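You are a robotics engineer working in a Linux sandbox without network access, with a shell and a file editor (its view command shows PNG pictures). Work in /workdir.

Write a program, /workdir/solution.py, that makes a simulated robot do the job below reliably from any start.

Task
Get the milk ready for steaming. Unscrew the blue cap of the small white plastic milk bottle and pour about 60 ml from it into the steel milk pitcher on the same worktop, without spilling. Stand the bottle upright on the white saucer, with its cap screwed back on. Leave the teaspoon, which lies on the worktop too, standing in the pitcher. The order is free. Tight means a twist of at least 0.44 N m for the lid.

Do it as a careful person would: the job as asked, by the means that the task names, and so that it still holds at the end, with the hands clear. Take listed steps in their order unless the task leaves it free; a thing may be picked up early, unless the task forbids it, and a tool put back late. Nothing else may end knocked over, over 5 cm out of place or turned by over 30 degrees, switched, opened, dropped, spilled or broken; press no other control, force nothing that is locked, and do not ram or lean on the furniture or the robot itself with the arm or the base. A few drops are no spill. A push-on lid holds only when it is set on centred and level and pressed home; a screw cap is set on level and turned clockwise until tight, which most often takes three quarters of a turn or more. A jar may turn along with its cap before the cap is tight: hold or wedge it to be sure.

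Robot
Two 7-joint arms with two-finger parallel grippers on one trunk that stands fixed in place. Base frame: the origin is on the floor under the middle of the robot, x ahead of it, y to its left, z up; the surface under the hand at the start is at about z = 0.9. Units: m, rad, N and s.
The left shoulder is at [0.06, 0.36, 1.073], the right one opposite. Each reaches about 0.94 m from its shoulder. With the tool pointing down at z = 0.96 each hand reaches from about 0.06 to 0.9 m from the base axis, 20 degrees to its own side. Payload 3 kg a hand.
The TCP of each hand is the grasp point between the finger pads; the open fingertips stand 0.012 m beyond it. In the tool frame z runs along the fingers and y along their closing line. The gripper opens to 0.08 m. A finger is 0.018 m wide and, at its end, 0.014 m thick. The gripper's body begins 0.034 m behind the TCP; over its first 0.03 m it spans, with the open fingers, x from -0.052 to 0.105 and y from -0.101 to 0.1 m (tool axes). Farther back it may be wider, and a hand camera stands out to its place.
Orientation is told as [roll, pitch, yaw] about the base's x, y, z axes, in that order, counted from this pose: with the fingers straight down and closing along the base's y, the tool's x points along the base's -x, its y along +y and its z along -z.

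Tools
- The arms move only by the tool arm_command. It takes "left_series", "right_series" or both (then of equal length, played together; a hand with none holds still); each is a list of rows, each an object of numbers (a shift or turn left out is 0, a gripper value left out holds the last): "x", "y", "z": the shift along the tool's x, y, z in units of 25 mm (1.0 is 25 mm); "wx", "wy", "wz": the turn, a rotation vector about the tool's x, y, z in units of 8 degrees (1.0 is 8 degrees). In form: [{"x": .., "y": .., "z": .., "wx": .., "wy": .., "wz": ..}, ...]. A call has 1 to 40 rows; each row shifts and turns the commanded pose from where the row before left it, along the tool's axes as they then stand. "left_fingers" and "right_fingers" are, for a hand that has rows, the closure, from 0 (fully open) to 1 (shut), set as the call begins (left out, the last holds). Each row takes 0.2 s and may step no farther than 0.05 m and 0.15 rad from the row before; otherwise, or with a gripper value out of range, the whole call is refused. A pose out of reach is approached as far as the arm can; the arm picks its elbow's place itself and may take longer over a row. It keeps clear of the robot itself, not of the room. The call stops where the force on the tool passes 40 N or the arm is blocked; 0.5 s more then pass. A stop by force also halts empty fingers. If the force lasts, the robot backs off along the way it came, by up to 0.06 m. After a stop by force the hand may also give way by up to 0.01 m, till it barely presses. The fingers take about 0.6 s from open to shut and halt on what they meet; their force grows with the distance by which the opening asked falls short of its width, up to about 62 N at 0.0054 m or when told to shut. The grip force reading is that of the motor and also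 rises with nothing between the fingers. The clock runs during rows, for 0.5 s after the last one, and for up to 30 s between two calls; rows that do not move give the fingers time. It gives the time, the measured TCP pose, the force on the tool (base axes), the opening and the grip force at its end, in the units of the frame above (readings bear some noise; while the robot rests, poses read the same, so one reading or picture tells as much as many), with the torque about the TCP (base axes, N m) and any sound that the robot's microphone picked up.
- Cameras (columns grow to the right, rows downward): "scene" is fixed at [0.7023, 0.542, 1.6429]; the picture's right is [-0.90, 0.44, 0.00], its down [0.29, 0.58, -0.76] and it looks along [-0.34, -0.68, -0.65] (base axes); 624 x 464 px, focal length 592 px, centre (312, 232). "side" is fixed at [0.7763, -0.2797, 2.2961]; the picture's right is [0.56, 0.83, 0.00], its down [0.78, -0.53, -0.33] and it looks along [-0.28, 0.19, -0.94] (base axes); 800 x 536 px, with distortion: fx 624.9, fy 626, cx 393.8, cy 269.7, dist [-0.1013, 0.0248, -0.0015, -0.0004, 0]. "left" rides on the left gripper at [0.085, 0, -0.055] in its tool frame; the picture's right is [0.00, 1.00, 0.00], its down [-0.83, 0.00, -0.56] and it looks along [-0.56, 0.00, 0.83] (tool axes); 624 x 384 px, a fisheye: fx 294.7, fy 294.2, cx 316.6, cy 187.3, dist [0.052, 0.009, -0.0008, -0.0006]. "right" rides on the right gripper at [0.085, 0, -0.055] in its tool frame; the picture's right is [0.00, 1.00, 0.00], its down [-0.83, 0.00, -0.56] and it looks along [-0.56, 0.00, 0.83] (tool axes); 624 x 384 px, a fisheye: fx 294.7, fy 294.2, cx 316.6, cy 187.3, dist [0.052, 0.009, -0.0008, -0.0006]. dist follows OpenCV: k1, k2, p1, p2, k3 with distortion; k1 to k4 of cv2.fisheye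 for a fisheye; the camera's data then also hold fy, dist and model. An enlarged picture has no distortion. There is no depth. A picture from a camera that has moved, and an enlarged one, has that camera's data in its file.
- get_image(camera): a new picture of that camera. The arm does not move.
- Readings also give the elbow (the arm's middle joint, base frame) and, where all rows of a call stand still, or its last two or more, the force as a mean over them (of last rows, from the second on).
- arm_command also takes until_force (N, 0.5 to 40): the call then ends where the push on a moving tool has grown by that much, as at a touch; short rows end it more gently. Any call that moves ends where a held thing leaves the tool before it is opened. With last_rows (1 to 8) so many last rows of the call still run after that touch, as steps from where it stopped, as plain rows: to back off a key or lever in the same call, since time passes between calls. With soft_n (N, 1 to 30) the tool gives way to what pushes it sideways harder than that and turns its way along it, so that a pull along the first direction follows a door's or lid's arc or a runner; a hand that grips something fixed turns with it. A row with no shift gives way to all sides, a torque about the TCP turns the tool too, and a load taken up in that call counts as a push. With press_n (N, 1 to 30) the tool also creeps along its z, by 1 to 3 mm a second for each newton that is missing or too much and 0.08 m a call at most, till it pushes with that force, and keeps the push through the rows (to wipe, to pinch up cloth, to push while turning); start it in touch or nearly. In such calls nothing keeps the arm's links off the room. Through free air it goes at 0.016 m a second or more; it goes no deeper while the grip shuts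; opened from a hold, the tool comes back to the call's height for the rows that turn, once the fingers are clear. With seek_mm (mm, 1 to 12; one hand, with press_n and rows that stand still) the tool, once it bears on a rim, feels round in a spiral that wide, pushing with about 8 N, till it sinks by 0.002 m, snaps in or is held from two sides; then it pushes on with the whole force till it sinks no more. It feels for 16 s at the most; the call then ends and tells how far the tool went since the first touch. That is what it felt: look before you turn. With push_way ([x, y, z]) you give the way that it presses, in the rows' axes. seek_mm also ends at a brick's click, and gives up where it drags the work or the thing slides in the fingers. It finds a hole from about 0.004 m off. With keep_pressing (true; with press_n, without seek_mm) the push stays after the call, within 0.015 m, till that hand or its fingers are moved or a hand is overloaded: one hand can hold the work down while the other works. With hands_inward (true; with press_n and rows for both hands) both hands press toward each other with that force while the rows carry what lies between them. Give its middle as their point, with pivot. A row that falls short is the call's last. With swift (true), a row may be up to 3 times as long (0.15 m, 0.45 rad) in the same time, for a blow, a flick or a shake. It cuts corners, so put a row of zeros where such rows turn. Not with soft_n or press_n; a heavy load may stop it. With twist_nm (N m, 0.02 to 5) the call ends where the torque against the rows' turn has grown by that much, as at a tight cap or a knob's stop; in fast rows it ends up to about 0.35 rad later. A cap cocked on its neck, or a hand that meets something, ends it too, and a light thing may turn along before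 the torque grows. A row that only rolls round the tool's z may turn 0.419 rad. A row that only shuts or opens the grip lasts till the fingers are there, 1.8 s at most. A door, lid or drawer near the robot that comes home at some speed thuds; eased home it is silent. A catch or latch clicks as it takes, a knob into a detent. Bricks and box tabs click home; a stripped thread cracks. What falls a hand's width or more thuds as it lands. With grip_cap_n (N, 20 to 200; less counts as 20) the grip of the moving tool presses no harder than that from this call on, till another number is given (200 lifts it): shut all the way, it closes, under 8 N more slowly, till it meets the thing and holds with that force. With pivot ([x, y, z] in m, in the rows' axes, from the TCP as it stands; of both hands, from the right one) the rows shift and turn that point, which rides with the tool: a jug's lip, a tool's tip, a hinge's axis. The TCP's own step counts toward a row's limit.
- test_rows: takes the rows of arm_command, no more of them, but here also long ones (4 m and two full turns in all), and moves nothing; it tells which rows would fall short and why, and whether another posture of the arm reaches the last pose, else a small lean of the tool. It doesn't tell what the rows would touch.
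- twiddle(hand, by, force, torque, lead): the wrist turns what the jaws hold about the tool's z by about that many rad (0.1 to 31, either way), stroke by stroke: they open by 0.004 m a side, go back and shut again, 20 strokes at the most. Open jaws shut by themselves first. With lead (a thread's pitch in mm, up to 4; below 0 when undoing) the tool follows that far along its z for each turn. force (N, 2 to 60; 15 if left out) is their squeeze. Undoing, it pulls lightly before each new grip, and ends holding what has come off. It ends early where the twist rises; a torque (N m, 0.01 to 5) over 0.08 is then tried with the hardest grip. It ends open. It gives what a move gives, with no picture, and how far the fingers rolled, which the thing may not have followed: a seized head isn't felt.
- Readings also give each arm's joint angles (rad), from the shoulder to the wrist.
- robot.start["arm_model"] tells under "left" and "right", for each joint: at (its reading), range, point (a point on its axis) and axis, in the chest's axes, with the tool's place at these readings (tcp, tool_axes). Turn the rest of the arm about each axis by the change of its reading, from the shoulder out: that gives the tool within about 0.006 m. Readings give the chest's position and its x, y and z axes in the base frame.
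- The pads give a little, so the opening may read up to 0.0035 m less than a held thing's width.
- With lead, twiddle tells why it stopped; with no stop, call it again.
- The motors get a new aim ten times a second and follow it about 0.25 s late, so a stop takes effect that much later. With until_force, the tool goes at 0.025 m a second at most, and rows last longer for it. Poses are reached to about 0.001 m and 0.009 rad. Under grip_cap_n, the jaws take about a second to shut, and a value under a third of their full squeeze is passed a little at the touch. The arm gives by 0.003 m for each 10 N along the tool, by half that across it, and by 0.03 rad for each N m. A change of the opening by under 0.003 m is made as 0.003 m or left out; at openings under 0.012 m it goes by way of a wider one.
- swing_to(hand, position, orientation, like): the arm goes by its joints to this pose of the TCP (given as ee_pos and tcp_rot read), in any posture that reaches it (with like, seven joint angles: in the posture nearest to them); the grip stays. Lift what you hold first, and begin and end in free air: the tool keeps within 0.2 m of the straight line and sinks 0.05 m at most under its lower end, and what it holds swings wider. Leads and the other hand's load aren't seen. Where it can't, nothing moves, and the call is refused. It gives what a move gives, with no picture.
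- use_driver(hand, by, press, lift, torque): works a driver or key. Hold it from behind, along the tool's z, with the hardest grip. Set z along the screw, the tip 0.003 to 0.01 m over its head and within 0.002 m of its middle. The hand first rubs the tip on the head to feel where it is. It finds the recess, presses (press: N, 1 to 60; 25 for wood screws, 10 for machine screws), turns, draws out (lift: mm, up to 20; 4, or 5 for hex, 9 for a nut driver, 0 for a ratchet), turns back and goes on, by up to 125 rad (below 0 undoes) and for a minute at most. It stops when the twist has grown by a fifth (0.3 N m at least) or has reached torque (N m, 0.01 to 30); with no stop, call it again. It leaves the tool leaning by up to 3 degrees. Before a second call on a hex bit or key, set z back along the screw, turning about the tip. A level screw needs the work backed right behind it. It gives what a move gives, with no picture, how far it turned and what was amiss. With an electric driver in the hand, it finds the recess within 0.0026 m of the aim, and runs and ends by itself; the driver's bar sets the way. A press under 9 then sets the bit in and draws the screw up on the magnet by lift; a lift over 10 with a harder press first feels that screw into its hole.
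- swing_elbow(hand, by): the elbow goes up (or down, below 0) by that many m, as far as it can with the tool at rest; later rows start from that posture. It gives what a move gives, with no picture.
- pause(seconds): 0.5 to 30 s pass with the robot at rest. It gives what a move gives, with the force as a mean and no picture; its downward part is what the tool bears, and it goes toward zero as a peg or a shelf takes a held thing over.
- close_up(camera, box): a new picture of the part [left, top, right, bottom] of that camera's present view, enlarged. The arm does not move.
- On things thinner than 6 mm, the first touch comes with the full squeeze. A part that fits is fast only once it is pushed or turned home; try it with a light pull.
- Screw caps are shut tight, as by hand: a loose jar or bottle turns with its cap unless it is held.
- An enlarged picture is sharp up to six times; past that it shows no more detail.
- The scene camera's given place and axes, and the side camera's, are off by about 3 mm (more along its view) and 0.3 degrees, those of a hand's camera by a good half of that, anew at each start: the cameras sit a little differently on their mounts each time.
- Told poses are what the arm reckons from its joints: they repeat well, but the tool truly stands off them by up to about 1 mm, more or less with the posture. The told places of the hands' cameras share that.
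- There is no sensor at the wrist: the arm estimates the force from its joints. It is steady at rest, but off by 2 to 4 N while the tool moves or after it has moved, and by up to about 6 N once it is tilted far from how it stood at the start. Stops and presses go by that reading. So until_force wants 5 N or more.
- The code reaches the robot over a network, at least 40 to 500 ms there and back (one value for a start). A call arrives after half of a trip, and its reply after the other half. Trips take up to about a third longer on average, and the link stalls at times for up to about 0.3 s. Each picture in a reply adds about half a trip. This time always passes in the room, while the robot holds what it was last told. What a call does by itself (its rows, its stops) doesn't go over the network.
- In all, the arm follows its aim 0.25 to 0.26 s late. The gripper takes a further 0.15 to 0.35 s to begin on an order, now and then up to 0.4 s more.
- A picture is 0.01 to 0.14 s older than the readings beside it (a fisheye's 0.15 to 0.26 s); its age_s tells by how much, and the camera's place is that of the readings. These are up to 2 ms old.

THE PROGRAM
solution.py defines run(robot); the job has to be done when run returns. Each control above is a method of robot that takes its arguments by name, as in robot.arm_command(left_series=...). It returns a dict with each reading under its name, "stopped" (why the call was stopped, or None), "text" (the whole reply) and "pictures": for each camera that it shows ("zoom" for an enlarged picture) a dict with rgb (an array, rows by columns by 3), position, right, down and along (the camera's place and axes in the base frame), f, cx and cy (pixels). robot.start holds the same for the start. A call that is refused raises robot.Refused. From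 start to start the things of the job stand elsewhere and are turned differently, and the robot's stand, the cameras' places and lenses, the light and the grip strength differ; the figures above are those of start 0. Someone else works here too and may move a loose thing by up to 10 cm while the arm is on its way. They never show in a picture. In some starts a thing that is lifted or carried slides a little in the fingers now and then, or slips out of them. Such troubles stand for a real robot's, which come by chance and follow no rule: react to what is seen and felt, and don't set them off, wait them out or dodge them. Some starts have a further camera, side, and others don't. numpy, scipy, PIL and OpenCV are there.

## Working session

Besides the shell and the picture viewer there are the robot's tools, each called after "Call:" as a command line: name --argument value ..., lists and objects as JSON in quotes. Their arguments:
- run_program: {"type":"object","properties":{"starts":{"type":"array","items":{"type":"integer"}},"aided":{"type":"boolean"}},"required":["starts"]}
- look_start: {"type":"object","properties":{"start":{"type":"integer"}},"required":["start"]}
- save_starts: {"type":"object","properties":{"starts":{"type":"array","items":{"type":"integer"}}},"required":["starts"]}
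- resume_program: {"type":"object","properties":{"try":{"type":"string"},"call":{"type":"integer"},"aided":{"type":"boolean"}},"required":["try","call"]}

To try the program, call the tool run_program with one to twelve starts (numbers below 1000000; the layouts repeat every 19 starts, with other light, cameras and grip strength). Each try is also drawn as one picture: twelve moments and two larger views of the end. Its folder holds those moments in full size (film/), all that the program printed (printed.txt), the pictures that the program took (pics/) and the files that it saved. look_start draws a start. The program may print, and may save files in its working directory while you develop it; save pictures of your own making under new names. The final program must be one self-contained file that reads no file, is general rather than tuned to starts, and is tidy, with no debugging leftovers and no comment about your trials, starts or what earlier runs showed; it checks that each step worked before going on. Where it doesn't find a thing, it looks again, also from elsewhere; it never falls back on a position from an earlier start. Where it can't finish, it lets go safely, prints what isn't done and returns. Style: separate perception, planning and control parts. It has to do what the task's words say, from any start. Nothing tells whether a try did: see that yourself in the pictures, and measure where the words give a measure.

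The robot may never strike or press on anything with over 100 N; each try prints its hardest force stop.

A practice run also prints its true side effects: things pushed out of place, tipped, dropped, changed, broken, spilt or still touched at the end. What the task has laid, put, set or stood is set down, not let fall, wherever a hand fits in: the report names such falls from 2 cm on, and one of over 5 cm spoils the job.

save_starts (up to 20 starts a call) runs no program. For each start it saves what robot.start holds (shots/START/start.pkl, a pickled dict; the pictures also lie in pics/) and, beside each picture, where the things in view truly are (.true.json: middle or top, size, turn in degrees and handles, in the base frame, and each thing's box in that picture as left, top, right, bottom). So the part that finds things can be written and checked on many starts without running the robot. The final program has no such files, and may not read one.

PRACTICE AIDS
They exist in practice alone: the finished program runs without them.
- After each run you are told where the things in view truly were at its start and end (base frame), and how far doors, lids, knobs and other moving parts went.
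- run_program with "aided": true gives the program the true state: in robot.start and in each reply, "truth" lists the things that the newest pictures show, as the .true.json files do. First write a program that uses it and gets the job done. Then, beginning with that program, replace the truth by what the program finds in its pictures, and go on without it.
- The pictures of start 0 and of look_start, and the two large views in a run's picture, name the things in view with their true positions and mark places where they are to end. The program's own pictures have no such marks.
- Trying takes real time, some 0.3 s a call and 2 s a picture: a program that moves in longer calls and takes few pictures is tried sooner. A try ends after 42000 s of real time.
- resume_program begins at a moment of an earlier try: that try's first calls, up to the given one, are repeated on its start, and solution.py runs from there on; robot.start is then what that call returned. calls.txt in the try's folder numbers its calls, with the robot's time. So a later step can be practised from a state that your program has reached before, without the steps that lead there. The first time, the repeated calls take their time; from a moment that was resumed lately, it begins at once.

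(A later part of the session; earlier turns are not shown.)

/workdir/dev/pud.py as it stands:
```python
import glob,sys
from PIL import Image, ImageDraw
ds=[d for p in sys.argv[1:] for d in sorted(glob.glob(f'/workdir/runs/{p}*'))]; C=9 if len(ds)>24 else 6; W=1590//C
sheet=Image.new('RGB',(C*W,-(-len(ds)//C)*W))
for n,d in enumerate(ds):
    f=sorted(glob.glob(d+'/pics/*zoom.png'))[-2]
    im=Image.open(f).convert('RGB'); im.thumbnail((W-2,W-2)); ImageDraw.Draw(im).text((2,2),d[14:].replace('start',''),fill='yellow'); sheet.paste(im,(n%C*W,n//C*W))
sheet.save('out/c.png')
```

Call:
run_program --starts '[95003,95004,95005,95007,95008,95009,95011,95014,95016,95017,95010,95001]'

```text
start 95003: the program ran to its end; ended at 421 s after 194 calls; force stops 0; side effects: none; picture: runs/035_start95003/film.png
truly, at the start (base frame, m): milk bottle middle [0.431, -0.113, 0.976], turned 63.0 degrees; milk pitcher middle [0.437, 0.116, 0.948], turned -119.0 degrees; saucer middle [0.604, -0.162, 0.909], turned 42.0 degrees; teaspoon middle [0.633, 0.054, 0.907], turned 141.0 degrees; steam wand middle [0.471, 0.375, 1.104], turned to 42.0 degrees (shut 0.0, open 65.0); power button middle [0.495, 0.455, 1.164], slid to -0.0 (shut 0.0, open 0.002); espresso button middle [0.521, 0.467, 1.164], slid to -0.0 (shut 0.0, open 0.002); long coffee button middle [0.546, 0.479, 1.164], slid to -0.0 (shut 0.0, open 0.002); steam dial middle [0.537, 0.465, 1.123], turned to 0.0 degrees (shut 0.0, open -60.0); rinse button middle [0.572, 0.49, 1.164], slid to -0.0 (shut 0.0, open 0.002); lid middle [0.431, -0.113, 1.048], turned 63.0 degrees; drip grid middle [0.556, 0.423, 0.932], turned 25.0 degrees; chocolate syrup lid middle [0.288, -0.484, 1.104],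 turned to 163.0 degrees (shut 0.0, open 165.0); stemmed glass middle [0.355, -0.415, 0.981], turned 90.0 degrees; drip tray middle [0.543, 0.451, 0.916], turned 25.0 degrees; hopper lid middle [0.46, 0.656, 1.222], turned 25.0 degrees
truly, at the end (base frame, m): milk bottle middle [0.604, -0.162, 0.987], turned 10.0 degrees; milk pitcher middle [0.437, 0.116, 0.948], turned -119.0 degrees; saucer middle [0.604, -0.162, 0.909], turned 42.0 degrees; teaspoon middle [0.441, 0.106, 0.968], turned -154.0 degrees; syrup cap middle [0.353, -0.619, 1.202], turned 130.0 degrees; hopper lid middle [0.46, 0.656, 1.222], turned 25.0 degrees; power button middle [0.495, 0.455, 1.164], slid to -0.0 (shut 0.0, open 0.002); espresso button middle [0.521, 0.467, 1.164], slid to -0.0 (shut 0.0, open 0.002); long coffee button middle [0.546, 0.479, 1.164], slid to -0.0 (shut 0.0, open 0.002); rinse button middle [0.572, 0.49, 1.164], slid to -0.0 (shut 0.0, open 0.002); chocolate syrup lid middle [0.288, -0.484, 1.104], turned to 163.0 degrees (shut 0.0, open 165.0); steam dial middle [0.537, 0.465, 1.123], turned to 0.0 degrees (shut 0.0, open -60.0); steam wand middle [0.471, 0.375, 1.104], turned to 42.0 degrees (shut 0.0, open 65.0); coffee machine middle [0.478, 0.593, 1.063], turned 25.0 degrees; syrup bottle middle [0.353, -0.619, 1.054], turned 130.0 degrees; chocolate syrup bottle middle [0.307, -0.523, 1.003], turned 116.0 degrees
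truly, parts that move: steam wand turns from 0 (shut) to 65 (open) degrees: 42 at the start, 42 to 42 on the way, 42 at the end; power button slides from 0 (shut) to 2 (open) mm: -0 at the start, -0 to -0 on the way, -0 at the end; espresso button slides from 0 (shut) to 2 (open) mm: -0 at the start, -0 to -0 on the way, -0 at the end; long coffee button slides from 0 (shut) to 2 (open) mm: -0 at the start, -0 to -0 on the way, -0 at the end; steam dial turns from 0 (shut) to -60 (open) degrees: 0 at the start, 0 to 0 on the way, 0 at the end; rinse button slides from 0 (shut) to 2 (open) mm: -0 at the start, -0 to -0 on the way, -0 at the end; chocolate syrup lid turns from 0 (shut) to 165 (open) degrees: 163 at the start, 163 to 163 on the way, 163 at the end; top island drawer slides from 0 (shut) to 420 (open) mm: 0 at the start, 0 to 0 on the way, 0 at the end
Trouble: the pitcher is not where it was

start 95004: the program ran to its end; ended at 407 s after 213 calls; force stops 0; side effects: none; picture: runs/035_start95004/film.png
truly, at the start (base frame, m): milk bottle middle [0.414, -0.241, 0.976], turned -13.0 degrees; milk pitcher middle [0.488, 0.059, 0.948], turned 8.0 degrees; saucer middle [0.659, -0.13, 0.909], turned 67.0 degrees; teaspoon middle [0.425, -0.085, 0.907], turned 121.0 degrees; steam wand middle [0.471, 0.325, 1.104], turned to 42.0 degrees (shut 0.0, open 65.0); lid middle [0.414, -0.241, 1.048], turned -13.0 degrees; power button middle [0.495, 0.405, 1.164], slid to -0.0 (shut 0.0, open 0.002); espresso button middle [0.521, 0.417, 1.164], slid to -0.0 (shut 0.0, open 0.002); long coffee button middle [0.546, 0.429, 1.164], slid to -0.0 (shut 0.0, open 0.002); steam dial middle [0.537, 0.415, 1.123], turned to 0.0 degrees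 (shut 0.0, open -60.0); chocolate syrup lid middle [0.288, -0.534, 1.104], turned to 163.0 degrees (shut 0.0, open 165.0); rinse button middle [0.572, 0.44, 1.164], slid to -0.0 (shut 0.0, open 0.002); stemmed glass middle [0.355, -0.465, 0.981], turned 90.0 degrees; shot glass middle [0.511, -0.509, 0.934], turned 20.0 degrees; shot glass middle [0.463, -0.58, 0.934], turned 130.0 degrees
truly, at the end (base frame, m): milk bottle middle [0.659, -0.13, 0.987], turned -49.0 degrees; milk pitcher middle [0.488, 0.061, 0.948], turned 7.0 degrees; saucer middle [0.659, -0.13, 0.909], turned 67.0 degrees; teaspoon middle [0.514, 0.051, 0.969], turned 124.0 degrees; syrup cap middle [0.353, -0.669, 1.202], turned 130.0 degrees; chocolate syrup lid middle [0.288, -0.534, 1.104], turned to 163.0 degrees (shut 0.0, open 165.0); steam wand middle [0.471, 0.325, 1.104], turned to 42.0 degrees (shut 0.0, open 65.0); coffee machine middle [0.478, 0.543, 1.063], turned 25.0 degrees; syrup bottle middle [0.353, -0.669, 1.054], turned 130.0 degrees; chocolate syrup bottle middle [0.307, -0.573, 1.003], turned 116.0 degrees; stemmed glass middle [0.355, -0.465, 0.981], turned 90.0 degrees; water tank middle [0.414, 0.505, 1.0], turned 25.0 degrees; coffee bean bag middle [0.477, -0.765, 1.002]; shot glass middle [0.463, -0.58, 0.934], turned 130.0 degrees
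truly, parts that move: steam wand turns from 0 (shut) to 65 (open) degrees: 42 at the start, 42 to 42 on the way, 42 at the end; power button slides from 0 (shut) to 2 (open) mm: -0 at the start, -0 to -0 on the way, -0 at the end; espresso button slides from 0 (shut) to 2 (open) mm: -0 at the start, -0 to -0 on the way, -0 at the end; long coffee button slides from 0 (shut) to 2 (open) mm: -0 at the start, -0 to -0 on the way, -0 at the end; steam dial turns from 0 (shut) to -60 (open) degrees: 0 at the start, 0 to 0 on the way, 0 at the end; chocolate syrup lid turns from 0 (shut) to 165 (open) degrees: 163 at the start, 163 to 163 on the way, 163 at the end; rinse button slides from 0 (shut) to 2 (open) mm: -0 at the start, -0 to -0 on the way, -0 at the end
Trouble: the left hand did not get where it was sent (stopped in row 7 (left hand): the held thing left the tool; the commanded pose is now the measured one)

start 95005: the program ran to its end; ended at 381 s after 202 calls; force stops 0; side effects: none; picture: runs/035_start95005/film.png
truly, at the start (base frame, m): milk bottle middle [0.443, -0.146, 0.976], turned 41.0 degrees; milk pitcher middle [0.418, 0.194, 0.948], turned -159.0 degrees; saucer middle [0.681, -0.13, 0.909], turned -16.0 degrees; teaspoon middle [0.606, 0.125, 0.907], turned 60.0 degrees; steam wand middle [0.521, 0.375, 1.104], turned to 42.0 degrees (shut 0.0, open 65.0); power button middle [0.545, 0.455, 1.164], slid to -0.0 (shut 0.0, open 0.002); espresso button middle [0.571, 0.467, 1.164], slid to -0.0 (shut 0.0, open 0.002); long coffee button middle [0.596, 0.479, 1.164], slid to -0.0 (shut 0.0, open 0.002); rinse button middle [0.622, 0.49, 1.164], slid to -0.0 (shut 0.0, open 0.002); steam dial middle [0.587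, 0.465, 1.123], turned to 0.0 degrees (shut 0.0, open -60.0); lid middle [0.443, -0.146, 1.048], turned 41.0 degrees; stemmed glass middle [0.405, -0.415, 0.981], turned 90.0 degrees; shot glass middle [0.561, -0.459, 0.934], turned 20.0 degrees; drip grid middle [0.606, 0.423, 0.932], turned 25.0 degrees; shot glass middle [0.513, -0.53, 0.934], turned 130.0 degrees; hopper lid middle [0.51, 0.656, 1.222], turned 25.0 degrees
truly, at the end (base frame, m): milk bottle middle [0.681, -0.13, 0.987], turned -12.0 degrees; milk pitcher middle [0.418, 0.194, 0.948], turned -159.0 degrees; saucer middle [0.681, -0.13, 0.909], turned -16.0 degrees; teaspoon middle [0.409, 0.197, 0.968], turned -128.0 degrees; syrup cap middle [0.403, -0.619, 1.202], turned 130.0 degrees; hopper lid middle [0.51, 0.656, 1.222], turned 25.0 degrees; chocolate syrup lid middle [0.338, -0.484, 1.104], turned to 163.0 degrees (shut 0.0, open 165.0); power button middle [0.545, 0.455, 1.164], slid to -0.0 (shut 0.0, open 0.002); espresso button middle [0.571, 0.467, 1.164], slid to -0.0 (shut 0.0, open 0.002); long coffee button middle [0.596, 0.479, 1.164], slid to -0.0 (shut 0.0, open 0.002); rinse button middle [0.622, 0.49, 1.164], slid to -0.0 (shut 0.0, open 0.002); steam wand middle [0.521, 0.375, 1.104], turned to 42.0 degrees (shut 0.0, open 65.0); steam dial middle [0.587, 0.465, 1.123], turned to 0.0 degrees (shut 0.0, open -60.0); syrup bottle middle [0.403, -0.619, 1.054], turned 130.0 degrees; coffee machine middle [0.528, 0.593, 1.063], turned 25.0 degrees; chocolate syrup bottle middle [0.357, -0.523, 1.003], turned 116.0 degrees
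truly, parts that move: steam wand turns from 0 (shut) to 65 (open) degrees: 42 at the start, 42 to 42 on the way, 42 at the end; power button slides from 0 (shut) to 2 (open) mm: -0 at the start, -0 to -0 on the way, -0 at the end; espresso button slides from 0 (shut) to 2 (open) mm: -0 at the start, -0 to -0 on the way, -0 at the end; long coffee button slides from 0 (shut) to 2 (open) mm: -0 at the start, -0 to -0 on the way, -0 at the end; rinse button slides from 0 (shut) to 2 (open) mm: -0 at the start, -0 to -0 on the way, -0 at the end; steam dial turns from 0 (shut) to -60 (open) degrees: 0 at the start, 0 to 0 on the way, 0 at the end; chocolate syrup lid turns from 0 (shut) to 165 (open) degrees: 163 at the start, 163 to 163 on the way, 163 at the end; top island drawer slides from 0 (shut) to 420 (open) mm: 0 at the start, 0 to 0 on the way, 0 at the end

start 95007: the program ran to its end; ended at 660 s after 388 calls; force stops 0; side effects: none; picture: runs/035_start95007/film.png
truly, at the start (base frame, m): milk bottle middle [0.46, -0.177, 0.976], turned -138.0 degrees; milk pitcher middle [0.581, 0.135, 0.948], turned 29.0 degrees; saucer middle [0.77, -0.132, 0.909], turned -69.0 degrees; teaspoon middle [0.892, 0.211, 0.907], turned 70.0 degrees; lid middle [0.46, -0.177, 1.048], turned -138.0 degrees; steam wand middle [0.571, 0.425, 1.104], turned to 42.0 degrees (shut 0.0, open 65.0); chocolate syrup lid middle [0.388, -0.434, 1.104], turned to 163.0 degrees (shut 0.0, open 165.0); stemmed glass middle [0.455, -0.365, 0.981], turned 90.0 degrees; power button middle [0.595, 0.505, 1.164], slid to -0.0 (shut 0.0, open 0.002); syrup cap middle [0.453, -0.569, 1.202], turned 130.0 degrees; espresso button middle [0.621, 0.517,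 1.164], slid to -0.0 (shut 0.0, open 0.002); shot glass middle [0.611, -0.409, 0.934], turned 20.0 degrees; steam dial middle [0.637, 0.515, 1.123], turned to 0.0 degrees (shut 0.0, open -60.0); long coffee button middle [0.646, 0.529, 1.164], slid to -0.0 (shut 0.0, open 0.002); chocolate syrup bottle middle [0.407, -0.473, 1.003], turned 116.0 degrees; rinse button middle [0.672, 0.54, 1.164], slid to -0.0 (shut 0.0, open 0.002)
truly, at the end (base frame, m): milk bottle middle [0.77, -0.132, 0.987], turned 177.0 degrees; milk pitcher middle [0.581, 0.135, 0.948], turned 29.0 degrees; saucer middle [0.77, -0.132, 0.909], turned -69.0 degrees; teaspoon middle [0.598, 0.134, 0.967], turned 117.0 degrees; syrup cap middle [0.453, -0.569, 1.202], turned 130.0 degrees; chocolate syrup lid middle [0.388, -0.434, 1.104], turned to 163.0 degrees (shut 0.0, open 165.0); power button middle [0.595, 0.505, 1.164], slid to -0.0 (shut 0.0, open 0.002); hopper lid middle [0.56, 0.706, 1.222], turned 25.0 degrees; espresso button middle [0.621, 0.517, 1.164], slid to -0.0 (shut 0.0, open 0.002); steam wand middle [0.571, 0.425, 1.104], turned to 42.0 degrees (shut 0.0, open 65.0); long coffee button middle [0.646, 0.529, 1.164], slid to -0.0 (shut 0.0, open 0.002); syrup bottle middle [0.453, -0.569, 1.054], turned 130.0 degrees; steam dial middle [0.637, 0.515, 1.123], turned to 0.0 degrees (shut 0.0, open -60.0); rinse button middle [0.672, 0.54, 1.164], slid to -0.0 (shut 0.0, open 0.002); chocolate syrup bottle middle [0.407, -0.473, 1.003], turned 116.0 degrees; coffee bean bag middle [0.577, -0.665, 1.002]
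truly, parts that move: steam wand turns from 0 (shut) to 65 (open) degrees: 42 at the start, 42 to 42 on the way, 42 at the end; chocolate syrup lid turns from 0 (shut) to 165 (open) degrees: 163 at the start, 163 to 163 on the way, 163 at the end; power button slides from 0 (shut) to 2 (open) mm: -0 at the start, -0 to -0 on the way, -0 at the end; espresso button slides from 0 (shut) to 2 (open) mm: -0 at the start, -0 to -0 on the way, -0 at the end; steam dial turns from 0 (shut) to -60 (open) degrees: 0 at the start, 0 to 0 on the way, 0 at the end; long coffee button slides from 0 (shut) to 2 (open) mm: -0 at the start, -0 to -0 on the way, -0 at the end; rinse button slides from 0 (shut) to 2 (open) mm: -0 at the start, -0 to -0 on the way, -0 at the end
Trouble: the left hand did not get where it was sent (stopped in row 5 (left hand): the held thing left the tool; the commanded pose is now the measured one)
Trouble: the spoon does not stay in place
Trouble: the spoon does not stay in place

start 95008: the program ran to its end; ended at 478 s after 247 calls; force stops 0; side effects: none; picture: runs/035_start95008/film.png
truly, at the start (base frame, m): milk bottle middle [0.403, -0.24, 0.976], turned -176.0 degrees; milk pitcher middle [0.543, -0.085, 0.948], turned 113.0 degrees; saucer middle [0.714, -0.177, 0.909], turned 90.0 degrees; teaspoon middle [0.863, 0.18, 0.907], turned -118.0 degrees; chocolate syrup lid middle [0.338, -0.484, 1.104], turned to 163.0 degrees (shut 0.0, open 165.0); syrup cap middle [0.403, -0.619, 1.202], turned 130.0 degrees; lid middle [0.403, -0.24, 1.048], turned -176.0 degrees; stemmed glass middle [0.405, -0.415, 0.981], turned 90.0 degrees; chocolate syrup bottle middle [0.357, -0.523, 1.003], turned 116.0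 degrees; steam wand middle [0.521, 0.375, 1.104], turned to 42.0 degrees (shut 0.0, open 65.0); syrup bottle middle [0.403, -0.619, 1.054], turned 130.0 degrees; shot glass middle [0.561, -0.459, 0.934], turned 20.0 degrees; shot glass middle [0.513, -0.53, 0.934], turned 130.0 degrees; power button middle [0.545, 0.455, 1.164], slid to -0.0 (shut 0.0, open 0.002); espresso button middle [0.571, 0.467, 1.164], slid to -0.0 (shut 0.0, open 0.002); steam dial middle [0.587, 0.465, 1.123], turned to 0.0 degrees (shut 0.0, open -60.0)
truly, at the end (base frame, m): milk bottle middle [0.714, -0.177, 0.987], turned -145.0 degrees; milk pitcher middle [0.542, -0.091, 0.948], turned 113.0 degrees; saucer middle [0.714, -0.177, 0.909], turned 90.0 degrees; teaspoon middle [0.541, -0.066, 0.967], turned -111.0 degrees; syrup cap middle [0.403, -0.619, 1.202], turned 130.0 degrees; hopper lid middle [0.51, 0.656, 1.222], turned 25.0 degrees; chocolate syrup lid middle [0.338, -0.484, 1.104], turned to 163.0 degrees (shut 0.0, open 165.0); power button middle [0.545, 0.455, 1.164], slid to -0.0 (shut 0.0, open 0.002); espresso button middle [0.571, 0.467, 1.164], slid to -0.0 (shut 0.0, open 0.002); long coffee button middle [0.596, 0.479, 1.164], slid to -0.0 (shut 0.0, open 0.002); rinse button middle [0.621, 0.491, 1.164], slid to -0.0 (shut 0.0, open 0.002); steam wand middle [0.521, 0.375, 1.104], turned to 42.0 degrees (shut 0.0, open 65.0); steam dial middle [0.587, 0.465, 1.123], turned to 0.0 degrees (shut 0.0, open -60.0); syrup bottle middle [0.403, -0.619, 1.054], turned 130.0 degrees; coffee machine middle [0.528, 0.593, 1.063], turned 25.0 degrees; chocolate syrup bottle middle [0.357, -0.523, 1.003], turned 116.0 degrees
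truly, parts that move: chocolate syrup lid turns from 0 (shut) to 165 (open) degrees: 163 at the start, 163 to 163 on the way, 163 at the end; steam wand turns from 0 (shut) to 65 (open) degrees: 42 at the start, 42 to 42 on the way, 42 at the end; power button slides from 0 (shut) to 2 (open) mm: -0 at the start, -0 to -0 on the way, -0 at the end; espresso button slides from 0 (shut) to 2 (open) mm: -0 at the start, -0 to -0 on the way, -0 at the end; steam dial turns from 0 (shut) to -60 (open) degrees: 0 at the start, 0 to 0 on the way, 0 at the end; long coffee button slides from 0 (shut) to 2 (open) mm: -0 at the start, -0 to -0 on the way, -0 at the end; rinse button slides from 0 (shut) to 2 (open) mm: -0 at the start, -0 to -0 on the way, -0 at the end
Trouble: the right hand did not get where it was sent (stopped in row 5 (right hand): the held thing left the tool; the commanded pose is now the measured one)

start 95009: the program ran to its end; ended at 399 s after 191 calls; force stops 0; side effects: none; picture: runs/035_start95009/film.png
truly, at the start (base frame, m): milk bottle middle [0.466, -0.132, 0.976], turned -86.0 degrees; milk pitcher middle [0.532, 0.04, 0.948], turned 150.0 degrees; saucer middle [0.735, -0.116, 0.909], turned 135.0 degrees; teaspoon middle [0.699, 0.195, 0.907], turned -150.0 degrees; lid middle [0.466, -0.132, 1.048], turned -86.0 degrees; chocolate syrup lid middle [0.338, -0.434, 1.104], turned to 163.0 degrees (shut 0.0, open 165.0); steam wand middle [0.521, 0.425, 1.104], turned to 42.0 degrees (shut 0.0, open 65.0); stemmed glass middle [0.405, -0.365, 0.981], turned 90.0 degrees; power button middle [0.545, 0.505, 1.164], slid to -0.0 (shut 0.0, open 0.002); syrup cap middle [0.403, -0.569, 1.202], turned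 130.0 degrees; espresso button middle [0.571, 0.517, 1.164], slid to -0.0 (shut 0.0, open 0.002); long coffee button middle [0.596, 0.529, 1.164], slid to -0.0 (shut 0.0, open 0.002); steam dial middle [0.587, 0.515, 1.123], turned to 0.0 degrees (shut 0.0, open -60.0); shot glass middle [0.561, -0.409, 0.934], turned 20.0 degrees; chocolate syrup bottle middle [0.357, -0.473, 1.003], turned 116.0 degrees; rinse button middle [0.621, 0.541, 1.164], slid to -0.0 (shut 0.0, open 0.002)
truly, at the end (base frame, m): milk bottle middle [0.735, -0.116, 0.987], turned -147.0 degrees; milk pitcher middle [0.532, 0.04, 0.948], turned 150.0 degrees; saucer middle [0.735, -0.116, 0.909], turned 135.0 degrees; teaspoon middle [0.522, 0.038, 0.967], turned 106.0 degrees; syrup cap middle [0.403, -0.569, 1.202], turned 130.0 degrees; power button middle [0.545, 0.505, 1.164], slid to -0.0 (shut 0.0, open 0.002); chocolate syrup lid middle [0.338, -0.434, 1.104], turned to 163.0 degrees (shut 0.0, open 165.0); espresso button middle [0.571, 0.517, 1.164], slid to -0.0 (shut 0.0, open 0.002); hopper lid middle [0.51, 0.706, 1.222], turned 25.0 degrees; long coffee button middle [0.596, 0.529, 1.164], slid to -0.0 (shut 0.0, open 0.002); steam wand middle [0.521, 0.425, 1.104], turned to 42.0 degrees (shut 0.0, open 65.0); rinse button middle [0.621, 0.541, 1.164], slid to -0.0 (shut 0.0, open 0.002); steam dial middle [0.587, 0.515, 1.123], turned to 0.0 degrees (shut 0.0, open -60.0); syrup bottle middle [0.403, -0.569, 1.054], turned 130.0 degrees; chocolate syrup bottle middle [0.357, -0.473, 1.003], turned 116.0 degrees; coffee bean bag middle [0.527, -0.665, 1.002]
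truly, parts that move: chocolate syrup lid turns from 0 (shut) to 165 (open) degrees: 163 at the start, 163 to 163 on the way, 163 at the end; steam wand turns from 0 (shut) to 65 (open) degrees: 42 at the start, 42 to 42 on the way, 42 at the end; power button slides from 0 (shut) to 2 (open) mm: -0 at the start, -0 to -0 on the way, -0 at the end; espresso button slides from 0 (shut) to 2 (open) mm: -0 at the start, -0 to -0 on the way, -0 at the end; long coffee button slides from 0 (shut) to 2 (open) mm: -0 at the start, -0 to -0 on the way, -0 at the end; steam dial turns from 0 (shut) to -60 (open) degrees: 0 at the start, 0 to 0 on the way, 0 at the end; rinse button slides from 0 (shut) to 2 (open) mm: -0 at the start, -0 to -0 on the way, -0 at the end

start 95011: the program ran to its end; ended at 372 s after 199 calls; force stops 0; side effects: none; picture: runs/035_start95011/film.png
truly, at the start (base frame, m): milk bottle middle [0.461, -0.197, 0.976], turned -159.0 degrees; milk pitcher middle [0.386, 0.019, 0.948], turned -177.0 degrees; saucer middle [0.713, -0.251, 0.909], turned -156.0 degrees; teaspoon middle [0.588, 0.205, 0.907], turned 11.0 degrees; chocolate syrup lid middle [0.338, -0.484, 1.104], turned to 163.0 degrees (shut 0.0, open 165.0); syrup cap middle [0.403, -0.619, 1.202], turned 130.0 degrees; lid middle [0.461, -0.197, 1.048], turned -159.0 degrees; stemmed glass middle [0.405, -0.415, 0.981], turned 90.0 degrees; steam wand middle [0.521, 0.375, 1.104], turned to 42.0 degrees (shut 0.0, open 65.0); chocolate syrup bottle middle [0.357, -0.523, 1.003], turned 116.0 degrees; shot glass middle [0.561, -0.459, 0.934], turned 20.0 degrees; power button middle [0.545, 0.455, 1.164], slid to -0.0 (shut 0.0, open 0.002);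 syrup bottle middle [0.403, -0.619, 1.054], turned 130.0 degrees; shot glass middle [0.513, -0.53, 0.934], turned 130.0 degrees; espresso button middle [0.571, 0.467, 1.164], slid to -0.0 (shut 0.0, open 0.002); long coffee button middle [0.596, 0.479, 1.164], slid to -0.0 (shut 0.0, open 0.002)
truly, at the end (base frame, m): milk bottle middle [0.713, -0.251, 0.987], turned 137.0 degrees; milk pitcher middle [0.386, 0.019, 0.948], turned -177.0 degrees; saucer middle [0.713, -0.251, 0.909], turned -156.0 degrees; teaspoon middle [0.369, 0.008, 0.967], turned 91.0 degrees; syrup cap middle [0.403, -0.619, 1.202], turned 130.0 degrees; chocolate syrup lid middle [0.338, -0.484, 1.104], turned to 163.0 degrees (shut 0.0, open 165.0); power button middle [0.545, 0.455, 1.164], slid to -0.0 (shut 0.0, open 0.002); espresso button middle [0.571, 0.467, 1.164], slid to -0.0 (shut 0.0, open 0.002); long coffee button middle [0.596, 0.479, 1.164], slid to -0.0 (shut 0.0, open 0.002); rinse button middle [0.621, 0.491, 1.164], slid to -0.0 (shut 0.0, open 0.002); steam wand middle [0.521, 0.375, 1.104], turned to 42.0 degrees (shut 0.0, open 65.0); steam dial middle [0.587, 0.465, 1.123], turned to 0.0 degrees (shut 0.0, open -60.0); syrup bottle middle [0.403, -0.619, 1.054], turned 130.0 degrees; coffee machine middle [0.528, 0.593, 1.063], turned 25.0 degrees; chocolate syrup bottle middle [0.357, -0.523, 1.003], turned 116.0 degrees; stemmed glass middle [0.405, -0.415, 0.981], turned 90.0 degrees
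truly, parts that move: chocolate syrup lid turns from 0 (shut) to 165 (open) degrees: 163 at the start, 163 to 163 on the way, 163 at the end; steam wand turns from 0 (shut) to 65 (open) degrees: 42 at the start, 42 to 42 on the way, 42 at the end; power button slides from 0 (shut) to 2 (open) mm: -0 at the start, -0 to -0 on the way, -0 at the end; espresso button slides from 0 (shut) to 2 (open) mm: -0 at the start, -0 to -0 on the way, -0 at the end; long coffee button slides from 0 (shut) to 2 (open) mm: -0 at the start, -0 to -0 on the way, -0 at the end; steam dial turns from 0 (shut) to -60 (open) degrees: 0 at the start, 0 to 0 on the way, 0 at the end; rinse button slides from 0 (shut) to 2 (open) mm: -0 at the start, -0 to -0 on the way, -0 at the end

start 95014: the program ran to its end; ended at 427 s after 238 calls; force stops 0; side effects: none; picture: runs/035_start95014/film.png
truly, at the start (base frame, m): milk bottle middle [0.436, -0.166, 0.976], turned 88.0 degrees; milk pitcher middle [0.387, 0.159, 0.948], turned 111.0 degrees; saucer middle [0.69, -0.126, 0.909], turned 7.0 degrees; teaspoon middle [0.872, 0.172, 0.907], turned -52.0 degrees; steam wand middle [0.521, 0.375, 1.104], turned to 42.0 degrees (shut 0.0, open 65.0); lid middle [0.436, -0.166, 1.048], turned 88.0 degrees; power button middle [0.545, 0.455, 1.164], slid to -0.0 (shut 0.0, open 0.002); espresso button middle [0.571, 0.467, 1.164], slid to -0.0 (shut 0.0, open 0.002); long coffee button middle [0.596, 0.479, 1.164], slid to -0.0 (shut 0.0, open 0.002); steam dial middle [0.587, 0.465, 1.123], turned to 0.0 degrees (shut 0.0, open -60.0); rinse button middle [0.621, 0.491, 1.164], slid to -0.0 (shut 0.0, open 0.002); chocolate syrup lid middle [0.338, -0.484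, 1.104], turned to 163.0 degrees (shut 0.0, open 165.0); drip grid middle [0.606, 0.423, 0.932], turned 25.0 degrees; stemmed glass middle [0.405, -0.415, 0.981], turned 90.0 degrees; drip tray middle [0.593, 0.451, 0.916], turned 25.0 degrees; water tank middle [0.464, 0.555, 1.0], turned 25.0 degrees
truly, at the end (base frame, m): milk bottle middle [0.69, -0.126, 0.987], turned 33.0 degrees; milk pitcher middle [0.387, 0.159, 0.948], turned 111.0 degrees; saucer middle [0.69, -0.126, 0.909], turned 7.0 degrees; teaspoon middle [0.385, 0.183, 0.967], turned -100.0 degrees; syrup cap middle [0.403, -0.619, 1.202], turned 130.0 degrees; hopper lid middle [0.51, 0.656, 1.222], turned 25.0 degrees; chocolate syrup lid middle [0.338, -0.484, 1.104], turned to 163.0 degrees (shut 0.0, open 165.0); espresso button middle [0.571, 0.467, 1.164], slid to -0.0 (shut 0.0, open 0.002); long coffee button middle [0.596, 0.479, 1.164], slid to -0.0 (shut 0.0, open 0.002); rinse button middle [0.621, 0.491, 1.164], slid to -0.0 (shut 0.0, open 0.002); steam wand middle [0.521, 0.375, 1.104], turned to 42.0 degrees (shut 0.0, open 65.0); steam dial middle [0.587, 0.465, 1.123], turned to 0.0 degrees (shut 0.0, open -60.0); syrup bottle middle [0.403, -0.619, 1.054], turned 130.0 degrees; coffee machine middle [0.528, 0.593, 1.063], turned 25.0 degrees; chocolate syrup bottle middle [0.357, -0.523, 1.003], turned 116.0 degrees; stemmed glass middle [0.405, -0.415, 0.981], turned 90.0 degrees
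truly, parts that move: steam wand turns from 0 (shut) to 65 (open) degrees: 42 at the start, 42 to 42 on the way, 42 at the end; power button slides from 0 (shut) to 2 (open) mm: -0 at the start, -0 to -0 on the way, -0 at the end; espresso button slides from 0 (shut) to 2 (open) mm: -0 at the start, -0 to -0 on the way, -0 at the end; long coffee button slides from 0 (shut) to 2 (open) mm: -0 at the start, -0 to -0 on the way, -0 at the end; steam dial turns from 0 (shut) to -60 (open) degrees: 0 at the start, 0 to 0 on the way, 0 at the end; rinse button slides from 0 (shut) to 2 (open) mm: -0 at the start, -0 to -0 on the way, -0 at the end; chocolate syrup lid turns from 0 (shut) to 165 (open) degrees: 163 at the start, 163 to 163 on the way, 163 at the end; top island drawer slides from 0 (shut) to 420 (open) mm: 0 at the start, 0 to 0 on the way, 0 at the end

start 95016: the program ran to its end; ended at 474 s after 227 calls; force stops 0; side effects: none; picture: runs/035_start95016/film.png
truly, at the start (base frame, m): milk bottle middle [0.553, -0.094, 0.976], turned -108.0 degrees; milk pitcher middle [0.438, 0.192, 0.948], turned 124.0 degrees; saucer middle [0.695, -0.093, 0.909], turned -69.0 degrees; teaspoon middle [0.9, 0.065, 0.907], turned 165.0 degrees; power button middle [0.595, 0.456, 1.164], slid to -0.0 (shut 0.0, open 0.002); espresso button middle [0.621, 0.467, 1.164], slid to -0.0 (shut 0.0, open 0.002); steam wand middle [0.571, 0.375, 1.104], turned to 42.0 degrees (shut 0.0, open 65.0); long coffee button middle [0.646, 0.479, 1.164], slid to -0.0 (shut 0.0, open 0.002); rinse button middle [0.671, 0.491, 1.164], slid to -0.0 (shut 0.0, open 0.002); steam dial middle [0.637, 0.465, 1.123], turned to 0.0 degrees (shut 0.0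, open -60.0); lid middle [0.553, -0.094, 1.048], turned -108.0 degrees; hopper lid middle [0.56, 0.656, 1.222], turned 25.0 degrees; stemmed glass middle [0.455, -0.415, 0.981], turned 90.0 degrees; coffee machine middle [0.578, 0.593, 1.063], turned 25.0 degrees; drip grid middle [0.656, 0.423, 0.932], turned 25.0 degrees; water tank middle [0.514, 0.555, 1.0], turned 25.0 degrees
truly, at the end (base frame, m): milk bottle middle [0.695, -0.093, 0.987], turned 178.0 degrees; milk pitcher middle [0.438, 0.192, 0.948], turned 124.0 degrees; saucer middle [0.695, -0.093, 0.909], turned -69.0 degrees; teaspoon middle [0.435, 0.212, 0.967], turned -143.0 degrees; syrup cap middle [0.453, -0.619, 1.202], turned 130.0 degrees; chocolate syrup lid middle [0.388, -0.484, 1.104], turned to 163.0 degrees (shut 0.0, open 165.0); hopper lid middle [0.56, 0.656, 1.222], turned 25.0 degrees; power button middle [0.595, 0.456, 1.164], slid to -0.0 (shut 0.0, open 0.002); espresso button middle [0.621, 0.467, 1.164], slid to -0.0 (shut 0.0, open 0.002); long coffee button middle [0.646, 0.479, 1.164], slid to -0.0 (shut 0.0, open 0.002); steam wand middle [0.571, 0.375, 1.104], turned to 42.0 degrees (shut 0.0, open 65.0); syrup bottle middle [0.453, -0.619, 1.054], turned 130.0 degrees; rinse button middle [0.671, 0.491, 1.164], slid to -0.0 (shut 0.0, open 0.002); steam dial middle [0.637, 0.465, 1.123], turned to 0.0 degrees (shut 0.0, open -60.0); chocolate syrup bottle middle [0.407, -0.523, 1.003], turned 116.0 degrees; coffee machine middle [0.578, 0.593, 1.063], turned 25.0 degrees
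truly, parts that move: power button slides from 0 (shut) to 2 (open) mm: -0 at the start, -0 to -0 on the way, -0 at the end; espresso button slides from 0 (shut) to 2 (open) mm: -0 at the start, -0 to -0 on the way, -0 at the end; steam wand turns from 0 (shut) to 65 (open) degrees: 42 at the start, 42 to 42 on the way, 42 at the end; long coffee button slides from 0 (shut) to 2 (open) mm: -0 at the start, -0 to -0 on the way, -0 at the end; rinse button slides from 0 (shut) to 2 (open) mm: -0 at the start, -0 to -0 on the way, -0 at the end; steam dial turns from 0 (shut) to -60 (open) degrees: 0 at the start, 0 to 0 on the way, 0 at the end; chocolate syrup lid turns from 0 (shut) to 165 (open) degrees: 163 at the start, 163 to 163 on the way, 163 at the end; top island drawer slides from 0 (shut) to 420 (open) mm: 0 at the start, 0 to 0 on the way, 0 at the end

start 95017: the program ran to its end; ended at 396 s after 191 calls; force stops 0; side effects: none; picture: runs/035_start95017/film.png
truly, at the start (base frame, m): milk bottle middle [0.518, -0.085, 0.976], turned -7.0 degrees; milk pitcher middle [0.65, 0.201, 0.948], turned -103.0 degrees; saucer middle [0.675, -0.167, 0.909], turned 140.0 degrees; teaspoon middle [0.563, 0.143, 0.907], turned 93.0 degrees; steam wand middle [0.521, 0.425, 1.104], turned to 42.0 degrees (shut 0.0, open 65.0); power button middle [0.545, 0.505, 1.164], slid to -0.0 (shut 0.0, open 0.002); lid middle [0.518, -0.085, 1.048], turned -7.0 degrees; espresso button middle [0.571, 0.517, 1.164], slid to -0.0 (shut 0.0, open 0.002); long coffee button middle [0.596, 0.529, 1.164], slid to -0.0 (shut 0.0, open 0.002); steam dial middle [0.587, 0.515, 1.123], turned to 0.0 degrees (shut 0.0, open -60.0); rinse button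 middle [0.622, 0.54, 1.164], slid to -0.0 (shut 0.0, open 0.002); chocolate syrup lid middle [0.338, -0.434, 1.104], turned to 163.0 degrees (shut 0.0, open 165.0); drip grid middle [0.606, 0.473, 0.932], turned 25.0 degrees; stemmed glass middle [0.405, -0.365, 0.981], turned 90.0 degrees; syrup cap middle [0.403, -0.569, 1.202], turned 130.0 degrees
truly, at the end (base frame, m): milk bottle middle [0.675, -0.167, 0.987], turned -79.0 degrees; milk pitcher middle [0.65, 0.201, 0.948], turned -103.0 degrees; saucer middle [0.675, -0.167, 0.909], turned 140.0 degrees; teaspoon middle [0.657, 0.187, 0.968], turned -180.0 degrees; syrup cap middle [0.403, -0.569, 1.202], turned 130.0 degrees; chocolate syrup lid middle [0.338, -0.434, 1.104], turned to 163.0 degrees (shut 0.0, open 165.0); espresso button middle [0.571, 0.517, 1.164], slid to -0.0 (shut 0.0, open 0.002); hopper lid middle [0.51, 0.706, 1.222], turned 25.0 degrees; long coffee button middle [0.596, 0.529, 1.164], slid to -0.0 (shut 0.0, open 0.002); steam wand middle [0.521, 0.425, 1.104], turned to 42.0 degrees (shut 0.0, open 65.0); rinse button middle [0.622, 0.54, 1.164], slid to -0.0 (shut 0.0, open 0.002); steam dial middle [0.587, 0.515, 1.123], turned to 0.0 degrees (shut 0.0, open -60.0); syrup bottle middle [0.403, -0.569, 1.054], turned 130.0 degrees; chocolate syrup bottle middle [0.357, -0.473, 1.003], turned 116.0 degrees; coffee bean bag middle [0.527, -0.665, 1.002]; coffee machine middle [0.528, 0.643, 1.063], turned 25.0 degrees
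truly, parts that move: steam wand turns from 0 (shut) to 65 (open) degrees: 42 at the start, 42 to 42 on the way, 42 at the end; power button slides from 0 (shut) to 2 (open) mm: -0 at the start, -0 to -0 on the way, -0 at the end; espresso button slides from 0 (shut) to 2 (open) mm: -0 at the start, -0 to -0 on the way, -0 at the end; long coffee button slides from 0 (shut) to 2 (open) mm: -0 at the start, -0 to -0 on the way, -0 at the end; steam dial turns from 0 (shut) to -60 (open) degrees: 0 at the start, 0 to 0 on the way, 0 at the end; rinse button slides from 0 (shut) to 2 (open) mm: -0 at the start, -0 to -0 on the way, -0 at the end; chocolate syrup lid turns from 0 (shut) to 165 (open) degrees: 163 at the start, 163 to 163 on the way, 163 at the end

start 95010: the program ran to its end; ended at 400 s after 167 calls; force stops 0; side effects: none; picture: runs/035_start95010/film.png
truly, at the start (base frame, m): milk bottle middle [0.421, -0.175, 0.976], turned 50.0 degrees; milk pitcher middle [0.352, 0.053, 0.948], turned 105.0 degrees; saucer middle [0.696, -0.012, 0.909], turned 88.0 degrees; teaspoon middle [0.573, 0.096, 0.907], turned 62.0 degrees; steam wand middle [0.521, 0.425, 1.104], turned to 42.0 degrees (shut 0.0, open 65.0); lid middle [0.421, -0.175, 1.048], turned 50.0 degrees; power button middle [0.545, 0.505, 1.164], slid to -0.0 (shut 0.0, open 0.002); espresso button middle [0.571, 0.517, 1.164], slid to -0.0 (shut 0.0, open 0.002); long coffee button middle [0.596, 0.529, 1.164], slid to -0.0 (shut 0.0, open 0.002); steam dial middle [0.587, 0.515, 1.123], turned to 0.0 degrees (shut 0.0, open -60.0); rinse button middle [0.621, 0.541, 1.164], slid to -0.0 (shut 0.0, open 0.002); chocolate syrup lid middle [0.338, -0.434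, 1.104], turned to 163.0 degrees (shut 0.0, open 165.0); stemmed glass middle [0.405, -0.365, 0.981], turned 90.0 degrees; syrup cap middle [0.403, -0.569, 1.202], turned 130.0 degrees; drip grid middle [0.606, 0.473, 0.932], turned 25.0 degrees; chocolate syrup bottle middle [0.357, -0.473, 1.003], turned 116.0 degrees
truly, at the end (base frame, m): milk bottle middle [0.696, -0.012, 0.987], turned 17.0 degrees; milk pitcher middle [0.352, 0.053, 0.948], turned 105.0 degrees; saucer middle [0.696, -0.012, 0.909], turned 88.0 degrees; teaspoon middle [0.342, 0.059, 0.967], turned 56.0 degrees; syrup cap middle [0.403, -0.569, 1.202], turned 130.0 degrees; chocolate syrup lid middle [0.338, -0.434, 1.104], turned to 163.0 degrees (shut 0.0, open 165.0); steam wand middle [0.521, 0.425, 1.104], turned to 42.0 degrees (shut 0.0, open 65.0); steam dial middle [0.587, 0.515, 1.123], turned to 0.0 degrees (shut 0.0, open -60.0); syrup bottle middle [0.403, -0.569, 1.054], turned 130.0 degrees; chocolate syrup bottle middle [0.357, -0.473, 1.003], turned 116.0 degrees; coffee bean bag middle [0.527, -0.665, 1.002]; coffee machine middle [0.528, 0.643, 1.063], turned 25.0 degrees; stemmed glass middle [0.405, -0.365, 0.981], turned 90.0 degrees; water tank middle [0.464, 0.605, 1.0], turned 25.0 degrees
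truly, parts that move: steam wand turns from 0 (shut) to 65 (open) degrees: 42 at the start, 42 to 42 on the way, 42 at the end; power button slides from 0 (shut) to 2 (open) mm: -0 at the start, -0 to -0 on the way, -0 at the end; espresso button slides from 0 (shut) to 2 (open) mm: -0 at the start, -0 to -0 on the way, -0 at the end; long coffee button slides from 0 (shut) to 2 (open) mm: -0 at the start, -0 to -0 on the way, -0 at the end; steam dial turns from 0 (shut) to -60 (open) degrees: 0 at the start, 0 to 0 on the way, 0 at the end; rinse button slides from 0 (shut) to 2 (open) mm: -0 at the start, -0 to -0 on the way, -0 at the end; chocolate syrup lid turns from 0 (shut) to 165 (open) degrees: 163 at the start, 163 to 163 on the way, 163 at the end; top island drawer slides from 0 (shut) to 420 (open) mm: 0 at the start, 0 to 0 on the way, 0 at the end

start 95001: the program ran to its end; ended at 437 s after 189 calls; force stops 0; side effects: none; picture: runs/035_start95001/film.png
truly, at the start (base frame, m): milk bottle middle [0.479, -0.151, 0.976], turned -143.0 degrees; milk pitcher middle [0.376, 0.01, 0.948], turned 15.0 degrees; saucer middle [0.683, -0.219, 0.909], turned 91.0 degrees; teaspoon middle [0.548, 0.069, 0.907], turned 97.0 degrees; steam wand middle [0.521, 0.375, 1.104], turned to 42.0 degrees (shut 0.0, open 65.0); lid middle [0.479, -0.151, 1.048], turned -143.0 degrees; chocolate syrup lid middle [0.338, -0.484, 1.104], turned to 163.0 degrees (shut 0.0, open 165.0); power button middle [0.545, 0.455, 1.164], slid to -0.0 (shut 0.0, open 0.002); syrup cap middle [0.403, -0.619, 1.202], turned 130.0 degrees; espresso button middle [0.571, 0.467, 1.164], slid to -0.0 (shut 0.0, open 0.002); steam dial middle [0.587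, 0.465, 1.123], turned to 0.0 degrees (shut 0.0, open -60.0); long coffee button middle [0.596, 0.479, 1.164], slid to -0.0 (shut 0.0, open 0.002); stemmed glass middle [0.405, -0.415, 0.981], turned 90.0 degrees; rinse button middle [0.621, 0.491, 1.164], slid to -0.0 (shut 0.0, open 0.002); shot glass middle [0.561, -0.459, 0.934], turned 20.0 degrees; chocolate syrup bottle middle [0.357, -0.523, 1.003], turned 116.0 degrees
truly, at the end (base frame, m): milk bottle middle [0.683, -0.219, 0.987], turned 83.0 degrees; milk pitcher middle [0.376, 0.01, 0.948], turned 15.0 degrees; saucer middle [0.683, -0.219, 0.909], turned 91.0 degrees; teaspoon middle [0.391, 0.004, 0.967], turned 97.0 degrees; syrup cap middle [0.403, -0.619, 1.202], turned 130.0 degrees; hopper lid middle [0.51, 0.656, 1.222], turned 25.0 degrees; chocolate syrup lid middle [0.338, -0.484, 1.104], turned to 163.0 degrees (shut 0.0, open 165.0); power button middle [0.545, 0.455, 1.164], slid to -0.0 (shut 0.0, open 0.002); espresso button middle [0.571, 0.467, 1.164], slid to -0.0 (shut 0.0, open 0.002); long coffee button middle [0.596, 0.479, 1.164], slid to -0.0 (shut 0.0, open 0.002); rinse button middle [0.621, 0.491, 1.164], slid to -0.0 (shut 0.0, open 0.002); steam wand middle [0.521, 0.375, 1.104], turned to 42.0 degrees (shut 0.0, open 65.0); steam dial middle [0.587, 0.465, 1.123], turned to 0.0 degrees (shut 0.0, open -60.0); syrup bottle middle [0.403, -0.619, 1.054], turned 130.0 degrees; coffee machine middle [0.528, 0.593, 1.063], turned 25.0 degrees; chocolate syrup bottle middle [0.357, -0.523, 1.003], turned 116.0 degrees
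truly, parts that move: steam wand turns from 0 (shut) to 65 (open) degrees: 42 at the start, 42 to 42 on the way, 42 at the end; chocolate syrup lid turns from 0 (shut) to 165 (open) degrees: 163 at the start, 163 to 163 on the way, 163 at the end; power button slides from 0 (shut) to 2 (open) mm: -0 at the start, -0 to -0 on the way, -0 at the end; espresso button slides from 0 (shut) to 2 (open) mm: -0 at the start, -0 to -0 on the way, -0 at the end; steam dial turns from 0 (shut) to -60 (open) degrees: 0 at the start, 0 to 0 on the way, 0 at the end; long coffee button slides from 0 (shut) to 2 (open) mm: -0 at the start, -0 to -0 on the way, -0 at the end; rinse button slides from 0 (shut) to 2 (open) mm: -0 at the start, -0 to -0 on the way, -0 at the end; top island drawer slides from 0 (shut) to 420 (open) mm: 0 at the start, 0 to 0 on the way, 0 at the end
```

```bash
cd /workdir/dev; md5sum ../solution.py final3.py; python3 chk.py 035 | cut -c1-230; python3 pud.py 035_; grep -H "Not done" ../runs/035_*/printed.txt
```

```text
a2d4b92ebfbf8c3ed481a48fe134d8b3  ../solution.py
a2d4b92ebfbf8c3ed481a48fe134d8b3  final3.py
95001 rim fit 0.75 level 48.5 -> 63.6 mm  poured 61.5 ml  min fit 0.79 n 11 twiddles 2 
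95003 rim fit 0.79 level 48.0 -> 61.9 mm  poured 57.3 ml  min fit 0.64 n 13 twiddles 2 Trouble: the pitcher is not where it was
95004 rim fit 0.81 level 48.8 -> 63.5 mm  poured 59.8 ml  min fit 0.81 n 12 twiddles 2 Trouble: the left hand did not get where it was sent (stopped in row 7 (left hand): the held thing left the tool; the commanded pose is now the
95005 rim fit 0.61 level 48.8 -> 64.3 mm  poured 62.8 ml  min fit 0.65 n 17 twiddles 2 
95007 rim fit 0.74 level 48.0 -> 63.0 mm  poured 61.5 ml  min fit 0.59 n 15 twiddles 2 Trouble: the left hand did not get where it was sent (stopped in row 5 (left hand): the held thing left the tool; the commanded pose is now the
95008 rim fit 0.85 level 47.8 -> 61.7 mm  poured 57.4 ml  min fit 0.69 n 13 twiddles 3 Trouble: the right hand did not get where it was sent (stopped in row 5 (right hand): the held thing left the tool; the commanded pose is now t
95009 rim fit 0.83 level 48.0 -> 62.1 mm  poured 58.0 ml  min fit 0.60 n 11 twiddles 2 
95010 rim fit 0.77 level 47.7 -> 61.3 mm  poured 56.3 ml  min fit 0.70 n 10 twiddles 2 
95011 rim fit 0.80 level 49.1 -> 63.8 mm  poured 59.7 ml  min fit 0.57 n 15 twiddles 2 
95014 rim fit 0.84 level 47.7 -> 62.1 mm  poured 59.4 ml  min fit 0.76 n 12 twiddles 2 
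95016 rim fit 0.84 level 48.4 -> 63.3 mm  poured 60.8 ml  min fit 0.63 n 17 twiddles 2 
95017 rim fit 0.76 level 47.2 -> 62.1 mm  poured 61.6 ml  min fit 0.59 n 11 twiddles 2 
```

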